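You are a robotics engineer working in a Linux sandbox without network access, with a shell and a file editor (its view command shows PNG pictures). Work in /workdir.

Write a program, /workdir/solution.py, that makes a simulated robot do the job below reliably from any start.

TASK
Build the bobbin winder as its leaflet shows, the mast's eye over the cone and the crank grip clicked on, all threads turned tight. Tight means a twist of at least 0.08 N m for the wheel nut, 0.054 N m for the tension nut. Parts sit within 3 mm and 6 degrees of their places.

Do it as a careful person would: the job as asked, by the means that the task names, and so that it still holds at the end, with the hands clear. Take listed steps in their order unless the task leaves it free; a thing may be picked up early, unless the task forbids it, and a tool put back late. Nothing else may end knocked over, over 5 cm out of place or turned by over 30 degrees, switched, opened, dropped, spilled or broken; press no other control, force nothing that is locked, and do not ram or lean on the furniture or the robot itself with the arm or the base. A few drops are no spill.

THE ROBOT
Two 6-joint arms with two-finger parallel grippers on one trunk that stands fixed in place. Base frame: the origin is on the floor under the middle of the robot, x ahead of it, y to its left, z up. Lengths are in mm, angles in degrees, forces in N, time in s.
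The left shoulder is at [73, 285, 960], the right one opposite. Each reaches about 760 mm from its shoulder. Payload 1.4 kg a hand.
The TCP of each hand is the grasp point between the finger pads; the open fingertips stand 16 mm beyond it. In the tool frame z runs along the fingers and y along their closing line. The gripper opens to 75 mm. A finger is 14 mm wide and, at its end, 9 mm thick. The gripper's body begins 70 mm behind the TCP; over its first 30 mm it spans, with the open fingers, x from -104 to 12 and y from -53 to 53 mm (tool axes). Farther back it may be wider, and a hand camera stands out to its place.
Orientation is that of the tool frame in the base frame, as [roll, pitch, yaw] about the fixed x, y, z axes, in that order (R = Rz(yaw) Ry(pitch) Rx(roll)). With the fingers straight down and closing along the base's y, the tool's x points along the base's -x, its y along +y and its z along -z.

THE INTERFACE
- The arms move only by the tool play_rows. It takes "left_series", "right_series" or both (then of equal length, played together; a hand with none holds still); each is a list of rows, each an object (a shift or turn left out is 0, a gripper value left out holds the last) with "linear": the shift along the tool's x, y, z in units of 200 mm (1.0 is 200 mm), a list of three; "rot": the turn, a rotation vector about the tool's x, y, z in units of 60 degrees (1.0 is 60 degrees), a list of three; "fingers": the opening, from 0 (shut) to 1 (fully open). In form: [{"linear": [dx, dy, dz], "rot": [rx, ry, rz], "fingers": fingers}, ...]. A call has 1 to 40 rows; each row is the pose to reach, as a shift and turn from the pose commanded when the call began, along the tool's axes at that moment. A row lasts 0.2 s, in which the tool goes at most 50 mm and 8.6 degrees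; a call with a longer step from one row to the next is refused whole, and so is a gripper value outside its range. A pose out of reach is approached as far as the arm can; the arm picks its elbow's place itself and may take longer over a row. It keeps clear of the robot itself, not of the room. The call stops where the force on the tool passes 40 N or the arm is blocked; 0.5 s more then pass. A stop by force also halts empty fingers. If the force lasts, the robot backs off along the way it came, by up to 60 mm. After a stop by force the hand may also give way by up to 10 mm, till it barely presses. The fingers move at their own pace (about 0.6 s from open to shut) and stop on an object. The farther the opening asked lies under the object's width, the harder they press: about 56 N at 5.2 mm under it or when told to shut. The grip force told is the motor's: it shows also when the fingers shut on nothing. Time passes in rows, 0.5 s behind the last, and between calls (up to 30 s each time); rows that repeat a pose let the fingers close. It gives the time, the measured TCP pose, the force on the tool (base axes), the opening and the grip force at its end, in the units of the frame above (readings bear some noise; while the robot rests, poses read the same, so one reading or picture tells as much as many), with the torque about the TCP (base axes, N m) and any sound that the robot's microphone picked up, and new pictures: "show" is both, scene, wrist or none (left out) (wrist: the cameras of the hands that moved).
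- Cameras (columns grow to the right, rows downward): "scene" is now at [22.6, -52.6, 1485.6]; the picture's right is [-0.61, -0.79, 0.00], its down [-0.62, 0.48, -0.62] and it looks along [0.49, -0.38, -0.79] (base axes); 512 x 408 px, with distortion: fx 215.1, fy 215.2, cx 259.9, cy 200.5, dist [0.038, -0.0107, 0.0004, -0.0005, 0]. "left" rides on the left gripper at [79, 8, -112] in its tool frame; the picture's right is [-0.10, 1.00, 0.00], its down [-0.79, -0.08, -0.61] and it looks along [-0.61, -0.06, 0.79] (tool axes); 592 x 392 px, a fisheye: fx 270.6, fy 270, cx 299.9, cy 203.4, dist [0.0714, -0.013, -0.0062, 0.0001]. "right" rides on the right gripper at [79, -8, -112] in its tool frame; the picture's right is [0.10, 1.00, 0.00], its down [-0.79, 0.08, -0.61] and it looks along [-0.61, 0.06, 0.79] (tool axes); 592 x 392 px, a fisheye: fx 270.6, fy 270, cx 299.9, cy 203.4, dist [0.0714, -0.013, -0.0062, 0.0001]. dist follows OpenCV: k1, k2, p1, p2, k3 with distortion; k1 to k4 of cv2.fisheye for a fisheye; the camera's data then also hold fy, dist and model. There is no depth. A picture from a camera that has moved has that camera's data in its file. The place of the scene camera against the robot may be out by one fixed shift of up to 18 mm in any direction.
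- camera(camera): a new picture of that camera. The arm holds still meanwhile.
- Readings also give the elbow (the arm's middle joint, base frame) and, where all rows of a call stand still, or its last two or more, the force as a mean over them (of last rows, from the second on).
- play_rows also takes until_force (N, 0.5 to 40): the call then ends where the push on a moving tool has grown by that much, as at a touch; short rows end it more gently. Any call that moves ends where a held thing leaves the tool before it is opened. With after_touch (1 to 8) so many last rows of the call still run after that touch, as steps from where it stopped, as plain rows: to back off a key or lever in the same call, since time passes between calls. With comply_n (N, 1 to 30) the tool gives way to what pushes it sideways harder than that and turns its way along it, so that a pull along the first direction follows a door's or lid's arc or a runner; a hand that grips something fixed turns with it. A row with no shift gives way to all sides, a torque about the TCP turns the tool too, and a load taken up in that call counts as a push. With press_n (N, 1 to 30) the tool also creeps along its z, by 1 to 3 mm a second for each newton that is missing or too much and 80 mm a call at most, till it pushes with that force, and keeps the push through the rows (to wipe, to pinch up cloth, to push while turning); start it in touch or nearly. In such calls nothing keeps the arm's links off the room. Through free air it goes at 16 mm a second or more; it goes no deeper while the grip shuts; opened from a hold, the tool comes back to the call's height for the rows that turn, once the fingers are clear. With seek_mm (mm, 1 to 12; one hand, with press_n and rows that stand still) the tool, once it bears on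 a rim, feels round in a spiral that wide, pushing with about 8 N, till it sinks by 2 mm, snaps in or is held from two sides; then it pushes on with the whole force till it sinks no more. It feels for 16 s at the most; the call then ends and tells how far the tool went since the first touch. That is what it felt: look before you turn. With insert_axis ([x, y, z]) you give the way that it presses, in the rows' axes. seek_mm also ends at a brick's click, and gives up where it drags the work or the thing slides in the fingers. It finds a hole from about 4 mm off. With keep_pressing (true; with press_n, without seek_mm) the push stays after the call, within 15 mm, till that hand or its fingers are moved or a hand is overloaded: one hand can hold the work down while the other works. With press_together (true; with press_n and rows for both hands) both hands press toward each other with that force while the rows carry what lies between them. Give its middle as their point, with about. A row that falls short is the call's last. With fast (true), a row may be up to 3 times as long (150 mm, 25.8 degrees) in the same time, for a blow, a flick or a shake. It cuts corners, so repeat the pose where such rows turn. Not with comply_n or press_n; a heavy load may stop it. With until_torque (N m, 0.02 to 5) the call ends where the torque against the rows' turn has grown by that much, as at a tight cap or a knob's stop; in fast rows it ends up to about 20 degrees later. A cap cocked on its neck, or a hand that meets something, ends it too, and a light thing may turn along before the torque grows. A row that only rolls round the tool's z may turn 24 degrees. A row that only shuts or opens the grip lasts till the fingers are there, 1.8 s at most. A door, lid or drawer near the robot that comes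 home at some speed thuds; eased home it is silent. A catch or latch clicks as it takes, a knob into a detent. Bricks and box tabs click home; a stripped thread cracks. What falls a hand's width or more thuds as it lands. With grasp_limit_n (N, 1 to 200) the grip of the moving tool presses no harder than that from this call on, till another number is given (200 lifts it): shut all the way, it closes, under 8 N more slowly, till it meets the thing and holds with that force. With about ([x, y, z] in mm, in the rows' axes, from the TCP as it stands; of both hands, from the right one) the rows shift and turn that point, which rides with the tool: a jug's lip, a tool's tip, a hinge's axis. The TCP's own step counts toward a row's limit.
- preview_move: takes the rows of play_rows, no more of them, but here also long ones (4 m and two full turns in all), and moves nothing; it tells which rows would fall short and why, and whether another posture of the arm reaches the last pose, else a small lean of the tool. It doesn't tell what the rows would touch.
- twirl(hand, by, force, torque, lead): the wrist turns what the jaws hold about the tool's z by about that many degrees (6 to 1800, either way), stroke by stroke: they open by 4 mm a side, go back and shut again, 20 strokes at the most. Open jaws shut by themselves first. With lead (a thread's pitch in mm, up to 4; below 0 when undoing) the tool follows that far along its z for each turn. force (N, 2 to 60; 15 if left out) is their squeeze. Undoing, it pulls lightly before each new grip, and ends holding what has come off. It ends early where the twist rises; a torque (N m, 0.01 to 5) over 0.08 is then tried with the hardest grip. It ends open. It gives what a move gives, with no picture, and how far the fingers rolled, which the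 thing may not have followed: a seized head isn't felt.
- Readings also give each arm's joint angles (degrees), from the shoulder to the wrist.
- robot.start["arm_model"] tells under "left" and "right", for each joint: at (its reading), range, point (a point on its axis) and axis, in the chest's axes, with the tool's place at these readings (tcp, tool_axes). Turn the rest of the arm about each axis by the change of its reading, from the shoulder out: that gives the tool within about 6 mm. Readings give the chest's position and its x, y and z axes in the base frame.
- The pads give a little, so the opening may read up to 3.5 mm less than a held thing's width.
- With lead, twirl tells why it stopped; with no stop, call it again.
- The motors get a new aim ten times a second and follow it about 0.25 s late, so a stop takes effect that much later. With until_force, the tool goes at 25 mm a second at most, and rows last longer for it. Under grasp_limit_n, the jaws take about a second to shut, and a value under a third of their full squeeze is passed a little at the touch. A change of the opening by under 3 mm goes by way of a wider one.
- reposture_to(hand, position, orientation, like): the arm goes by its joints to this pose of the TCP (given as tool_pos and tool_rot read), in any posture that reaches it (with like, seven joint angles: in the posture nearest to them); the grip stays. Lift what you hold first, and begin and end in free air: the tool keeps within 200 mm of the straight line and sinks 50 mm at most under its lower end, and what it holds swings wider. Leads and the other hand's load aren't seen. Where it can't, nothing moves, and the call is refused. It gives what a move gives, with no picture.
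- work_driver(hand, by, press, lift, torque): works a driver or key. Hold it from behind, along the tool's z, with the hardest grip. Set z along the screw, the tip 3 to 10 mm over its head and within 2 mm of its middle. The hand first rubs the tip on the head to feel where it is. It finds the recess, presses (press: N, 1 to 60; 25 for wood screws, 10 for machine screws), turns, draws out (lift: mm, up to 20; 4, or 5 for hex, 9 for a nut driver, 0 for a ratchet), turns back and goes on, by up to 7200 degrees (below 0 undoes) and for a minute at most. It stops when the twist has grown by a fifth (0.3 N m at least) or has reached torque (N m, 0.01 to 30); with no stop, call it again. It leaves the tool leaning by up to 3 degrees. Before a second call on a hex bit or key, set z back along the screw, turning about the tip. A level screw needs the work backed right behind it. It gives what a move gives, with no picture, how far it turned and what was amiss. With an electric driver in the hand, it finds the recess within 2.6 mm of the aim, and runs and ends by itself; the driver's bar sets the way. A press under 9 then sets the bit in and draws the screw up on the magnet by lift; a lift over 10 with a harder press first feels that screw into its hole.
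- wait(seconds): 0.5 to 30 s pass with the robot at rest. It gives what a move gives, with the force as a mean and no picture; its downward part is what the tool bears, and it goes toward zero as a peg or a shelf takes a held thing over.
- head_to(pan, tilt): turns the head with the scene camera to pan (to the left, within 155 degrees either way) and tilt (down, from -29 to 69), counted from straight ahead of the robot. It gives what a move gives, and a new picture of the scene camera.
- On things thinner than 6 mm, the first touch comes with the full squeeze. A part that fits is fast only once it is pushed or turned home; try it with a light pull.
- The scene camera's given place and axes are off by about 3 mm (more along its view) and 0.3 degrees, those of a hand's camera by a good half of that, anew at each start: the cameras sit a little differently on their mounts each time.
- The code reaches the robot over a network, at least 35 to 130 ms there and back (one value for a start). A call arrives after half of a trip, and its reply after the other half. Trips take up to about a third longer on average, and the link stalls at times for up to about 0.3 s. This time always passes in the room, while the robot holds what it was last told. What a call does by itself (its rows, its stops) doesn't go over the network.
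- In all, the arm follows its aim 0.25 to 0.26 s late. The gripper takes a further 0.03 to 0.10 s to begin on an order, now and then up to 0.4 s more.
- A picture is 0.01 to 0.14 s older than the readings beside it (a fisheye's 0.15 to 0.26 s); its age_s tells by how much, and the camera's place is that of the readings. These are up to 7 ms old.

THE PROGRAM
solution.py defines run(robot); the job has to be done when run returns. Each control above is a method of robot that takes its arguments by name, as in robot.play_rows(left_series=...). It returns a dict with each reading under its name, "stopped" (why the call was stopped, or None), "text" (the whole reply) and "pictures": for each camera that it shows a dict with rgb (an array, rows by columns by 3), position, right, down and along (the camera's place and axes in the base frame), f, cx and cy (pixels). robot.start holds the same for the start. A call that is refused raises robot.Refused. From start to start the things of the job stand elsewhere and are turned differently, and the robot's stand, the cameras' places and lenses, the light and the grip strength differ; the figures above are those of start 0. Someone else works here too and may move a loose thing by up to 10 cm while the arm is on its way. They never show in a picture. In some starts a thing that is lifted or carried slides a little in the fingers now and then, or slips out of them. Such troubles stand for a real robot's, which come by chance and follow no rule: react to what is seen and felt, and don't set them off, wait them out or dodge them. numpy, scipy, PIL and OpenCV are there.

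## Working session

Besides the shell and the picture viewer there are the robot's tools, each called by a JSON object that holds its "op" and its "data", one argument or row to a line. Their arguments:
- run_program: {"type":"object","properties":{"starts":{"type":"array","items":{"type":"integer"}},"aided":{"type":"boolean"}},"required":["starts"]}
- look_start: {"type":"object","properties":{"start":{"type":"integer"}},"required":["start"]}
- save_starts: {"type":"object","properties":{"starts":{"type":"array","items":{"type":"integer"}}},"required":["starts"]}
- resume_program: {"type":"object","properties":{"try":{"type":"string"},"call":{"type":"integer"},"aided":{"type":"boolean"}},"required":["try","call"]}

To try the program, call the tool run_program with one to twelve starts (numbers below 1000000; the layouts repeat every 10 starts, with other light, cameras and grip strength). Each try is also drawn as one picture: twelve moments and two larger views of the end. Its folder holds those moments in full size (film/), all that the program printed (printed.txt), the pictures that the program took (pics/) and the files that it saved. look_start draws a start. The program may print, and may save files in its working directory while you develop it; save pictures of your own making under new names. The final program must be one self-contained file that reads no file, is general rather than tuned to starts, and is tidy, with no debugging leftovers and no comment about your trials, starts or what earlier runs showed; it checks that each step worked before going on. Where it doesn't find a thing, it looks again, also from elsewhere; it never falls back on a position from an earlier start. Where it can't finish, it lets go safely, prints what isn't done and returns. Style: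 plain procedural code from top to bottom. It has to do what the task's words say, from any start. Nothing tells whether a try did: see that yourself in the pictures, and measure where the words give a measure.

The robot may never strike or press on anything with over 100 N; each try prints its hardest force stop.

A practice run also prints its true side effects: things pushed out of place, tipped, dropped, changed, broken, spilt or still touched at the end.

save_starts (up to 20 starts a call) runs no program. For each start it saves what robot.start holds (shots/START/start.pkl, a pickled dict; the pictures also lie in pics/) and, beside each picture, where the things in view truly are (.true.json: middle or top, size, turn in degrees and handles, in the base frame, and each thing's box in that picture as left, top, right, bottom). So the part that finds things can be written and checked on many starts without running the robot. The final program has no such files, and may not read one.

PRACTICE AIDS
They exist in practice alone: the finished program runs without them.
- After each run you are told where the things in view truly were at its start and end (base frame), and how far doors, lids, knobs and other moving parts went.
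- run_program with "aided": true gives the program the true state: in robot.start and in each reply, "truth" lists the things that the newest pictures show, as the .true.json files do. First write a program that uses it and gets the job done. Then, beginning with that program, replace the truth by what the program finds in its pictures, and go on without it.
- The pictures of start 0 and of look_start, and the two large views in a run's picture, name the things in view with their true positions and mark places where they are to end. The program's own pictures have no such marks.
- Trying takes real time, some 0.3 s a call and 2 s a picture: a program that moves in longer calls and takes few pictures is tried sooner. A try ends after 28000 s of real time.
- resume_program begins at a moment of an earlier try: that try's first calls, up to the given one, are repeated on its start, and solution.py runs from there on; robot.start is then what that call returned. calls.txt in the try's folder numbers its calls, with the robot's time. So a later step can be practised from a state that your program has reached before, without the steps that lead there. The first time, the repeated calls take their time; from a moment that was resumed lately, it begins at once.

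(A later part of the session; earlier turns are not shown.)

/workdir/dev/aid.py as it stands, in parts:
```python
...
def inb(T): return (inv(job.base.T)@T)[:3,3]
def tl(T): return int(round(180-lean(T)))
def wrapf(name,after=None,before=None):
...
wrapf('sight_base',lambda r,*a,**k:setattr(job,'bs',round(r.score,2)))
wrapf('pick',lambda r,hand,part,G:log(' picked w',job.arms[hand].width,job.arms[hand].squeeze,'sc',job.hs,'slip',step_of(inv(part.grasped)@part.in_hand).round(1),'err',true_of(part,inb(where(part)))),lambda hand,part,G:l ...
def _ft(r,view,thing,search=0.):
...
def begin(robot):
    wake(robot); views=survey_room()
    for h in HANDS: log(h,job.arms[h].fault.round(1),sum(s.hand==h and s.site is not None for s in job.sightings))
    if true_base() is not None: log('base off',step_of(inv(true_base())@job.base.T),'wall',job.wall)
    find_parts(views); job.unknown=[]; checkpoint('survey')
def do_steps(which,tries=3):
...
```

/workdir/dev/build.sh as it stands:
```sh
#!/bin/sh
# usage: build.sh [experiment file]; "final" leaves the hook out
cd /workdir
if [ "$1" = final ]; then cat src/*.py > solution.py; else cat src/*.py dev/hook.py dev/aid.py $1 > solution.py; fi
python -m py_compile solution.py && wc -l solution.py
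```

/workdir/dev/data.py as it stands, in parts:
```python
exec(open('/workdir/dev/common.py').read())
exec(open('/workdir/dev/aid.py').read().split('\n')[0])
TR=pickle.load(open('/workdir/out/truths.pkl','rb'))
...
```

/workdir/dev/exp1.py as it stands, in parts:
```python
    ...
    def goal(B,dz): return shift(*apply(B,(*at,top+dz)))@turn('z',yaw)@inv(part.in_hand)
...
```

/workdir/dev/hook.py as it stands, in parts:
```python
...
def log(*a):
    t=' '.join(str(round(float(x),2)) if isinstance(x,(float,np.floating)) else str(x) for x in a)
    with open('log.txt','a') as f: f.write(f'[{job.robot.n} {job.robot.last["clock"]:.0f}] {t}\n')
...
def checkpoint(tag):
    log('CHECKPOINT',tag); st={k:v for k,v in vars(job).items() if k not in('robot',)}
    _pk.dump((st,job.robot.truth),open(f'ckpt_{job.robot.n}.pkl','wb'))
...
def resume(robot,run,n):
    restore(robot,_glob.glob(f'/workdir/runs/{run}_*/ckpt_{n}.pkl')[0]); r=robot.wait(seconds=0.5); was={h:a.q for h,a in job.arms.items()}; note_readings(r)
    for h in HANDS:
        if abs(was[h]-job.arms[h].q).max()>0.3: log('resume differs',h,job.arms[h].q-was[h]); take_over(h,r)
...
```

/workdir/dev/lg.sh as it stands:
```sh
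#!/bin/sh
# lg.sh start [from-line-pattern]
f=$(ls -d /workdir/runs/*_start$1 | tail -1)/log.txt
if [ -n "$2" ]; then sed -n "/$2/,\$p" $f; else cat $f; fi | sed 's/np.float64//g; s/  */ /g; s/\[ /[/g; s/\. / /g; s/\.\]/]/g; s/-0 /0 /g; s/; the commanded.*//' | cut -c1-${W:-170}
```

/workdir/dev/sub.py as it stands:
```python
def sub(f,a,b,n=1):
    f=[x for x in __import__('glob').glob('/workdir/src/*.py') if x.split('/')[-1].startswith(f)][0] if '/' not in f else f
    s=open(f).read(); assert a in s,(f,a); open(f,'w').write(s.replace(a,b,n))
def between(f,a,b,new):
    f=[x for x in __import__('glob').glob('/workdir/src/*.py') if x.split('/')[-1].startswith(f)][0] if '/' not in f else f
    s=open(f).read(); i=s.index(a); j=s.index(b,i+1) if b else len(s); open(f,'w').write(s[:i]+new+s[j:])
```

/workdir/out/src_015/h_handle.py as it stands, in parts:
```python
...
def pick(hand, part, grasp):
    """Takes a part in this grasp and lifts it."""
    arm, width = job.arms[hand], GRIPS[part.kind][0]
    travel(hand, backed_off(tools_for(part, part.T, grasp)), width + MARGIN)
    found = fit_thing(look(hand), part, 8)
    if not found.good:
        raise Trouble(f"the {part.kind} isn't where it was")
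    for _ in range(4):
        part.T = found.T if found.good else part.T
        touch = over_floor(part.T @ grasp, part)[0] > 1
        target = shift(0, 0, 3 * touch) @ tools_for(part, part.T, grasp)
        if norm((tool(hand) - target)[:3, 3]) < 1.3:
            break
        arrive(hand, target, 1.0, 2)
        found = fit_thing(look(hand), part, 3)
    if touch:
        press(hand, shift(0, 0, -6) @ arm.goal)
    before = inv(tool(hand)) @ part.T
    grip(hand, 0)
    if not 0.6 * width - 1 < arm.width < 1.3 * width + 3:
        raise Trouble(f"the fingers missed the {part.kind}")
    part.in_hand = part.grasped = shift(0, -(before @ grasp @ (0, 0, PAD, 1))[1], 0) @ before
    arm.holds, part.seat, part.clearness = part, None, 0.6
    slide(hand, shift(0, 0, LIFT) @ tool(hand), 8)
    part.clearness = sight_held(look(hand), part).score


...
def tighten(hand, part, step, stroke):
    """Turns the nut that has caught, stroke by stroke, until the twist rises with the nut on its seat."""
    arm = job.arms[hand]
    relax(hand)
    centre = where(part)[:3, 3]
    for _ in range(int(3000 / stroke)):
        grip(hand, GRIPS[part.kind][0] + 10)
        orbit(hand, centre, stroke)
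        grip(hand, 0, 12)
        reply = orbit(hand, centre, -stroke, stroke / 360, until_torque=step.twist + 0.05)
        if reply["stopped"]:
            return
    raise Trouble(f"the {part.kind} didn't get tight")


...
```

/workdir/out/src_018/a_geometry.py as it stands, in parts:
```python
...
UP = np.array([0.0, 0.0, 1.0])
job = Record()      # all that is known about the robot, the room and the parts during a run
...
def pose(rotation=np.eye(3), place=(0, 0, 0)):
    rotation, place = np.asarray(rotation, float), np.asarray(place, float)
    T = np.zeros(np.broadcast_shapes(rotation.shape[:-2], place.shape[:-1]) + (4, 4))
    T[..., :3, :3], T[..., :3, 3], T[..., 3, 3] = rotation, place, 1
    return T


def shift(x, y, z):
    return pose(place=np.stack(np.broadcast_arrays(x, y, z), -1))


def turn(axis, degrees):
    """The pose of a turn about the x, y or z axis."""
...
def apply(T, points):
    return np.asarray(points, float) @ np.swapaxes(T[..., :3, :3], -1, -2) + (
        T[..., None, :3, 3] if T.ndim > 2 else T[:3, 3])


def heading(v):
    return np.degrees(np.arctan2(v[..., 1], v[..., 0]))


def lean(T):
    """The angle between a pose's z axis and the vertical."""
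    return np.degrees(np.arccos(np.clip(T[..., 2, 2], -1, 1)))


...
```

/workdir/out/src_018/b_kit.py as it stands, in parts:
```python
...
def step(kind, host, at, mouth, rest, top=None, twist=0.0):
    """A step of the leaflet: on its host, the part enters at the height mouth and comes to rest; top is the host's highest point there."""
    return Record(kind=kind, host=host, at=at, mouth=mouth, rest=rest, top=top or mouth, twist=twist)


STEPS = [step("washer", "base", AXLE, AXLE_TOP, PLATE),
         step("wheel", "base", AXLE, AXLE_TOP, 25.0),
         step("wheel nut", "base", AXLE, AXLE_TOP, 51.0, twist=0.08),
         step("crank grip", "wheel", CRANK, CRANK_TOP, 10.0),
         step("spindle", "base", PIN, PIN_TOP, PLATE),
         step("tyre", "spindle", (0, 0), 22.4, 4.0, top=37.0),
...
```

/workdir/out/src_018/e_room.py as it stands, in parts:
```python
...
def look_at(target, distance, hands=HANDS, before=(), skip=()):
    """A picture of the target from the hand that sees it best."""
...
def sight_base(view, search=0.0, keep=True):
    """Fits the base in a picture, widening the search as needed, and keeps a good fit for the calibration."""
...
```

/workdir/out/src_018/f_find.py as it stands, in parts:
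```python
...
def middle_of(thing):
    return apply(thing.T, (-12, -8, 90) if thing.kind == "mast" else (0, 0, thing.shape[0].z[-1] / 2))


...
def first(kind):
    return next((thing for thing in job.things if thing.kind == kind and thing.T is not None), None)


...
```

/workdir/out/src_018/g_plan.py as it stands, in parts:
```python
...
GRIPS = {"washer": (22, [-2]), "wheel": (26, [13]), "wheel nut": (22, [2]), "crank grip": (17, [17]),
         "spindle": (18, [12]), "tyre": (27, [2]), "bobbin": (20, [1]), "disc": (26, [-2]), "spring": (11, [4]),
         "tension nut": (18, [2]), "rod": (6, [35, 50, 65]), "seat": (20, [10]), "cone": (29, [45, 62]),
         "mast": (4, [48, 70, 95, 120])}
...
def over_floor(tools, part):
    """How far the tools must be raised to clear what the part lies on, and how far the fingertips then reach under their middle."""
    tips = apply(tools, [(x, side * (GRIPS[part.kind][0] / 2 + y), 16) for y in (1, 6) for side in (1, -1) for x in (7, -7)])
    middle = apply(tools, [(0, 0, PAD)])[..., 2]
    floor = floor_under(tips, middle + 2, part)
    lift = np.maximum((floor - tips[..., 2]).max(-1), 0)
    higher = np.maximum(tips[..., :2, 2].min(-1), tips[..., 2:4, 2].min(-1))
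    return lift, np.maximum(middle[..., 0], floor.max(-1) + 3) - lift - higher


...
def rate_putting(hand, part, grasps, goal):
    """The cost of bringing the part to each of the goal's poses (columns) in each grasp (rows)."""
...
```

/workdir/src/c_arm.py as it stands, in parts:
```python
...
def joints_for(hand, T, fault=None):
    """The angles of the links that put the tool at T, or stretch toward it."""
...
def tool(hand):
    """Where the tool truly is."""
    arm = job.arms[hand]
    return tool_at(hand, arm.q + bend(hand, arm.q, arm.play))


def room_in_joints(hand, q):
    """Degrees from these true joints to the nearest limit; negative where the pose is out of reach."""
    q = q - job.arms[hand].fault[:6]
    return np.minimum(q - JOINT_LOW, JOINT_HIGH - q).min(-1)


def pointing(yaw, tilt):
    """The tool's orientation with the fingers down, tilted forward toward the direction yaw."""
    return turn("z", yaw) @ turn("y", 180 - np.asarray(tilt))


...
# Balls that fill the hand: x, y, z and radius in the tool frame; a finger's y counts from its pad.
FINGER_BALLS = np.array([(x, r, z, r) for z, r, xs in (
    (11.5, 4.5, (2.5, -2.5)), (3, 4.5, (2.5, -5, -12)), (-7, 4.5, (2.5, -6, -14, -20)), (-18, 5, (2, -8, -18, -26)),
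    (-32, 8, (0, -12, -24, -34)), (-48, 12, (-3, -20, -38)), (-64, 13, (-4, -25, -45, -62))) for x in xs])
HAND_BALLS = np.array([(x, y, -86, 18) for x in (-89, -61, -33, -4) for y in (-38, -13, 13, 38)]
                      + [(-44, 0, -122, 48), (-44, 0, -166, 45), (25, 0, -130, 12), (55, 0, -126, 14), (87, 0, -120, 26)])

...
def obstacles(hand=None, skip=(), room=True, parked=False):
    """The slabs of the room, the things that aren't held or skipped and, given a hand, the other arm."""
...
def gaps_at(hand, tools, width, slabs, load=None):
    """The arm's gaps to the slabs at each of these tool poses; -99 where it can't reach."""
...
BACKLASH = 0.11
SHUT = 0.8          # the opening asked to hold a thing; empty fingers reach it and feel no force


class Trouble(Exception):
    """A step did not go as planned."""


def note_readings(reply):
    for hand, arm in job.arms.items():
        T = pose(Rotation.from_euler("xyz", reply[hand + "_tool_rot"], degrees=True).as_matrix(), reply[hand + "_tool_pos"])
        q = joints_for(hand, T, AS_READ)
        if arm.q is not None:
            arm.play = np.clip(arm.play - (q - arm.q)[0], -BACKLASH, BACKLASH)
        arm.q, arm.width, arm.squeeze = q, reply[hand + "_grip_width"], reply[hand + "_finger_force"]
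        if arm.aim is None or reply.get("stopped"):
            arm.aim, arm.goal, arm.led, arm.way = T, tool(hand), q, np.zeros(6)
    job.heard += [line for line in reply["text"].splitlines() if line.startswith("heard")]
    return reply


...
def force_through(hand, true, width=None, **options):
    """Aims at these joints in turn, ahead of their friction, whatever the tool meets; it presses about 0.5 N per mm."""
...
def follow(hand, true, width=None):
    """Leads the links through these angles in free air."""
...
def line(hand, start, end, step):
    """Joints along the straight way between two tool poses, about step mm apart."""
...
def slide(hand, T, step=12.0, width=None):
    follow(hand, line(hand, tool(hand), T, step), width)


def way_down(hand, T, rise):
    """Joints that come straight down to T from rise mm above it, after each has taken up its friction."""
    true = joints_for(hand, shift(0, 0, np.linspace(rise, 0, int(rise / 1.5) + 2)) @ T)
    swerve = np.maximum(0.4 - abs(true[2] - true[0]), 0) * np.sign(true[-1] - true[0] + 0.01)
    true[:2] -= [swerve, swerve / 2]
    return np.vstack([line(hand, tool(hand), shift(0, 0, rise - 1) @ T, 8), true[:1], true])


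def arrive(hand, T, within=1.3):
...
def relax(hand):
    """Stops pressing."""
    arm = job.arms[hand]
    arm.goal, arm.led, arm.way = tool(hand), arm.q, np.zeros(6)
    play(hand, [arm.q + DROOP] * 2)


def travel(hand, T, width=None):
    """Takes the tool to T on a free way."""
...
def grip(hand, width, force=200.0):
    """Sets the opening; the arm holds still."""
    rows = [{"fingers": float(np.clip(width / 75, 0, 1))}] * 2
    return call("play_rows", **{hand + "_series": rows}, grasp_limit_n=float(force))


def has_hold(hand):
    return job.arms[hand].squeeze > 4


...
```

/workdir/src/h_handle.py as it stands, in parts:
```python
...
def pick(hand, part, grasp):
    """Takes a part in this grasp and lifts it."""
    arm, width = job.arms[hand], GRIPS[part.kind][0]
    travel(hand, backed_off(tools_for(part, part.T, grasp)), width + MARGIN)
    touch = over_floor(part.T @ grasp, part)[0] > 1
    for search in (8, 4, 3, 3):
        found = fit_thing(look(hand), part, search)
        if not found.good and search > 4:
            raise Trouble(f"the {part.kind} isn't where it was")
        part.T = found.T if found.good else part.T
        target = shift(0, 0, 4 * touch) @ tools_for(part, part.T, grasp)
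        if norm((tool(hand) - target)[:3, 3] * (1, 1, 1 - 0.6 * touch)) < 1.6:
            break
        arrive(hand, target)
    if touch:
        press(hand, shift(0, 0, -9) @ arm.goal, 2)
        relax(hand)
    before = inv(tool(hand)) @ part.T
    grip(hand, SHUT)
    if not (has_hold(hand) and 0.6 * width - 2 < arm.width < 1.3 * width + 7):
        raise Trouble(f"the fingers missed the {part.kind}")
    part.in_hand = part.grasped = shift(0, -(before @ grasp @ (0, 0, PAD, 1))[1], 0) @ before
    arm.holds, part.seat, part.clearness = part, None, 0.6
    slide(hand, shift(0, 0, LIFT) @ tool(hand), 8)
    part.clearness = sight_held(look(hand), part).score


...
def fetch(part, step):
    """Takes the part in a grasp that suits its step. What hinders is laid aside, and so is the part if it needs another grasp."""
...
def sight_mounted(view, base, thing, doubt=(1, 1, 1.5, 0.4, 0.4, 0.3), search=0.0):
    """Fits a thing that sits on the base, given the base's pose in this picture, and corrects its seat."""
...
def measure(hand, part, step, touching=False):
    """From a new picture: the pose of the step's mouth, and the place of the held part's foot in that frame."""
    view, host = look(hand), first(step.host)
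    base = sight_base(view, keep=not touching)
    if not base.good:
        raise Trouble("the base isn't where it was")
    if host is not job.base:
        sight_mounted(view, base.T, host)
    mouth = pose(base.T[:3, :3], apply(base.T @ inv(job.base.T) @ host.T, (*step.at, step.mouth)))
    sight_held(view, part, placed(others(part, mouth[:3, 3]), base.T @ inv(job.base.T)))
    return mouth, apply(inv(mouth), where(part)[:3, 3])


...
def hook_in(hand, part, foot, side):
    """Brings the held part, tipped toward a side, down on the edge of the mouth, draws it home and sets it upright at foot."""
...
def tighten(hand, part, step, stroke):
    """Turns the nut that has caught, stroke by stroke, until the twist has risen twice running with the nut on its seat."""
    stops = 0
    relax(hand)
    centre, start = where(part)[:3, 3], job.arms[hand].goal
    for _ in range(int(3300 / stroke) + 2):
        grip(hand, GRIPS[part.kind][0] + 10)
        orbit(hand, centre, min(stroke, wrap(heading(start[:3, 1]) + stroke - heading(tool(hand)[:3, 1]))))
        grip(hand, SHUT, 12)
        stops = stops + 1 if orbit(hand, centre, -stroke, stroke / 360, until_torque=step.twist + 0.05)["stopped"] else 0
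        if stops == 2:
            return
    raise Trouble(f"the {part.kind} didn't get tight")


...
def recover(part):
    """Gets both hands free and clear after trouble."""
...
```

```bash
cd /workdir; dev/lg.sh 47
```

```text
[213 433] resume differs left [0.24 -0.45 0.24 -0.19 -0.24 -0.23]
[214 434] resume differs right [0.08 -0.44 0.28 -0.33 -0.25 -0.27]
[220 444] tilt -48 at 290.0 -440.0 -120.0 gap 11.98 [(28.2, 50, 15.0), (29.4, 51, 18.7), (30.1, 52, 23.6)] [41.5 30.5 41.7 30.7]
[227 462] tilt -40 at 470.0 -500.0 60.0 gap 23.93 [(8.7, 40, 2.1), (8.3, 40, 3.1), (7.9, 40, 5.8)] [16.8 7.9 16.8 7.8]
[234 473] tilt -32 at 470.0 -500.0 60.0 gap 25.0 [(4.4, 32, 0.6), (3.9, 32, 2.9), (3.7, 32, 4.2)] [11 3.6 11.2 3.8]
[241 485] tilt -24 at 430.0 -500.0 40.0 gap 25.0 [(3.0, 24, 0.2), (1.5, 24, 2.4), (1.3, 24, 4.5)] [7 1.2 7 1.3]
[248 498] tilt -16 at 390.0 -460.0 -20.0 gap 25.0 [(3.5, 16, 0.8), (2.0, 16, 3.9), (1.7, 16, 4.7)] [5.5 1.7 5.5 1.7]
[255 509] tilt -8 at 390.0 -460.0 -20.0 gap 25.0 [(3.5, 8, -0.1), (1.3, 8, 3.1), (1.1, 8, 6.3)] [3.1 1.2 3.1 1.2]
[262 520] tilt 0 at 390.0 -460.0 -20.0 gap 25.0 [(2.4, 0, 0.6), (1.2, 0, 3.9), (0.8, 0, 6.9)] [0.8 0.8 0.8 0.8]
[269 531] tilt 10 at 390.0 -460.0 -20.0 gap 25.0 [(2.9, 10, -0.3), (1.2, 10, 5.1), (0.9, 10, 8.0)] [0.9 3.3 0.9 3.3]
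[276 542] tilt 20 at 390.0 -460.0 -20.0 gap 25.0 [(2.6, 20, 0.9), (1.1, 20, 5.8), (0.8, 20, 10.9)] [0.8 5.6 0.8 5.6]
[283 553] tilt 30 at 390.0 -460.0 -20.0 gap 25.0 [(3.5, 30, 0.2), (1.0, 30, 7.8), (0.6, 30, 14.2)] [0.6 7.6 0.5 7.5]
[290 564] tilt 40 at 390.0 -460.0 -20.0 gap 25.0 [(1.6, 40, 0.6), (0.9, 40, 12.6), (0.5, 40, 20.8)] [0.6 9.5 0.5 9.4]
[292 567] END cpu 8.38
```

```bash
cd /workdir; cat > dev/exp10.py <<'E'
def main(robot):
    resume(robot,'018',212); hand='right'; arm=job.arms[hand]; cone=first('cone')
    v=look_at(middle_of(cone),200,['right'],(),[cone]); b=sight_base(v); sight_mounted(v,b.T,cone,(1,1,1,1.5,1.5,1),3); top=apply(b.T@cone.seat,(0,0,95)); log('top',top,apply(cone.T,(0,0,95)))
    slabs=obstacles(hand,[cone,first('rod'),first('seat')])[1:]
    def series(name,pts):
        yaws=np.arange(-90,91,10.); ends=[shift(*top)@pointing(yaws,0)@shift(-x,-y,85 if k else 0) for k,(x,y) in enumerate([pts[0],pts[-1]])]
        g=np.min([np.minimum(gaps_at(hand,T,10,slabs).min(-1),25)+np.minimum(room_in_joints(hand,joints_for(hand,T)),10) for T in ends],0)-abs(yaws)/30; yaw=yaws[np.argmax(g)]
        F=shift(*top)@pointing(yaw,0); z=16; out=[]
        travel(hand,F@shift(-pts[0][0],-pts[0][1],-50),10)
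        for x,y in pts:
            arrive(hand,F@shift(-x,-y,-z-7))
            r=force_through(hand,line(hand,tool(hand),F@shift(-x,-y,min(-z+50,84)),6),until_force=2.5); p=apply(inv(tool(hand)),top); z=p[2]
            log(name,p.round(1),'F',r[hand+'_wrist_force'],bool(r['stopped'])); slide(hand,shift(0,0,8)@tool(hand),4)
        slide(hand,F@shift(-x,-y,-50),10)
    series('-x',[(e-12.4,5) for e in (-3,-10,-14,-19,-25,-31,-38,-45,-55,-65,-78,-90,-100)])
    series('+x',[(e+12.4,5) for e in (4,10,14)])
    series('y',[(-4,5+e+12.4) for e in (4,8,11,14,18,23,29,36)])
    series('y45',[(-42,5+e+12.4) for e in (4,9,13,18,24,31)])
E
dev/build.sh dev/exp10.py
```

```text
2097 solution.py
```

{"op": "resume_program", "data": {
  "try": "018_start47",
  "call": 212,
  "aided": false
}}

```text
start 47: the program ran to its end; ended at 574 s after 66 calls; force stops 0; side effects: none; picture: runs/022_start47/film.png
truly, at the start (base frame, mm): winder base middle [522.0, -210.0, 772.0], turned 72.0 degrees; thrust washer middle [390.0, -170.0, 755.0], turned -90.0 degrees; drive wheel middle [421.0, -620.0, 753.0], turned -175.0 degrees; winder spindle middle [270.0, -196.0, 758.0], turned 98.0 degrees; rubber tyre middle [356.0, -527.0, 744.0], turned -84.0 degrees; plastic bobbin middle [364.0, -92.0, 746.0], turned 90.0 degrees; tension disc middle [390.0, -230.0, 755.0], turned -90.0 degrees; tension disc middle [390.0, -290.0, 755.0], turned -90.0 degrees; tension spring middle [507.0, -611.0, 748.0], turned 75.0 degrees; cone rod middle [577.0, -500.0, 788.0], turned -94.0 degrees; cone seat middle [365.0, -367.0, 754.0], turned -65.0 degrees; winding cone middle [504.0, -404.0, 788.0], turned -48.0 degrees; thread mast middle [366.0, -508.0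, 748.0], turned -156.0 degrees; wheel nut middle [318.0, -102.0, 745.0], turned -124.0 degrees; crank grip middle [329.0, -197.0, 757.0], turned 177.0 degrees; tension nut middle [440.0, -412.0, 745.0], turned 163.0 degrees
truly, at the end (base frame, mm): winder base middle [522.0, -210.0, 772.0], turned 72.0 degrees; thrust washer middle [390.0, -170.0, 755.0], turned -90.0 degrees; drive wheel middle [421.0, -620.0, 753.0], turned -175.0 degrees; winder spindle middle [270.0, -196.0, 758.0], turned 98.0 degrees; rubber tyre middle [356.0, -527.0, 744.0], turned -84.0 degrees; plastic bobbin middle [364.0, -92.0, 746.0], turned 90.0 degrees; tension disc middle [390.0, -230.0, 755.0], turned -90.0 degrees; tension disc middle [390.0, -290.0, 755.0], turned -90.0 degrees; tension spring middle [507.0, -611.0, 748.0], turned 75.0 degrees; cone seat middle [497.0, -302.0, 774.0], turned -71.0 degrees; winding cone middle [498.0, -301.0, 812.0], turned -35.0 degrees; thread mast middle [313.0, -338.0, 748.0], turned -172.0 degrees; wheel nut middle [318.0, -102.0, 745.0], turned -124.0 degrees; crank grip middle [329.0, -197.0, 757.0], turned 177.0 degrees; tension nut middle [440.0, -412.0, 745.0], turned 163.0 degrees; disc board middle [390.0, -230.0, 746.0], turned -90.0 degrees
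ain
    series('+x',[(e+12.4,5) for e in (4,10,14)])
    ~~~~~~^^^^^^^^^^^^^^^^^^^^^^^^^^^^^^^^^^^^^^
  File "solution.py", line 2088, in series
    travel(hand,F@shift(-pts[0][0],-pts[0][1],-50),10)
    ~~~~~~^^^^^^^^^^^^^^^^^^^^^^^^^^^^^^^^^^^^^^^^^^^^
  File "solution.py", line 535, in travel
    raise Trouble(f"no free way for the {hand} arm")
<run_path>.Trouble: no free way for the right arm
```

```bash
cd /workdir; dev/lg.sh 47 | grep -v TEXT
```

```text
[213 433] resume differs left [0.24 -0.45 0.24 -0.19 -0.24 -0.23]
[214 434] resume differs right [0.08 -0.44 0.28 -0.33 -0.25 -0.27]
[217 440] mounted cone 0.7 332 [-94.3 -5 25.7] lean 0.3
[217 440] top [500.47 -294.08 860.82] [499.79 -293.99 860.66]
[220 448] -x [-15.5 4.1 14.8] F [1.2, -0.3, 1.8] True
[225 458] -x [-22.3 3.6 2.9] F [1.2, -0.7, 1.5] True
[230 469] -x [-26.4 2.5 3.1] F [0.3, 0.7, 0.8] True
[235 479] -x [-33.4 1.6 2.9] F [-0.6, -1.0, -0.2] True
[240 490] -x [-36.4 4.1 3.2] F [0.0, -0.1, -1.1] True
[245 501] -x [-43.5 2.6 2.9] F [-1.1, 0.2, -0.5] True
[250 512] -x [-49.1 3.8 -15 ] F [0.4, -0.9, 0.6] True
[255 523] -x [-58.5 3.7 -15.2] F [-0.9, -0.2, 0.2] True
[259 532] -x [-66.8 3.7 -35 ] F [0.1, -0.3, 0.2] True
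[263 540] -x [-77.4 4.1 -35.3] F [-2.2, -0.5, 1.2] True
[268 551] -x [-90 2.4 -34.8] F [-0.4, -0.1, 0.0] True
[272 559] -x [-100.7 3.5 -48.5] F [0.9, -0.3, 0.0] True
[276 569] -x [-112.4 3.7 -86 ] F [-0.1, -0.8, 1.3] False
[278 574] Traceback (most recent call last):
 File "solution.py", line 2005, in run
 try: (globals().get('main') or _run)(p)
 ~~~~~~~~~~~~~~~~~~~~~~~~~~~~~~~^^^
 File "solution.py", line 2095, in main
 series('+x',[(e+12.4,5) for e in (4,10,14)])
 ~~~~~~^^^^^^^^^^^^^^^^^^^^^^^^^^^^^^^^^^^^^^
 File "solution.py", line 2088, in series
 travel(hand,F@shift(-pts[0][0],-pts[0][1],-50),10)
 ~~~~~~^^^^^^^^^^^^^^^^^^^^^^^^^^^^^^^^^^^^^^^^^^^^
 File "solution.py", line 535, in travel
 raise Trouble(f"no free way for the {hand} arm")
<run_path>.Trouble: no free way for the right arm

[278 574] END cpu 1.95
```

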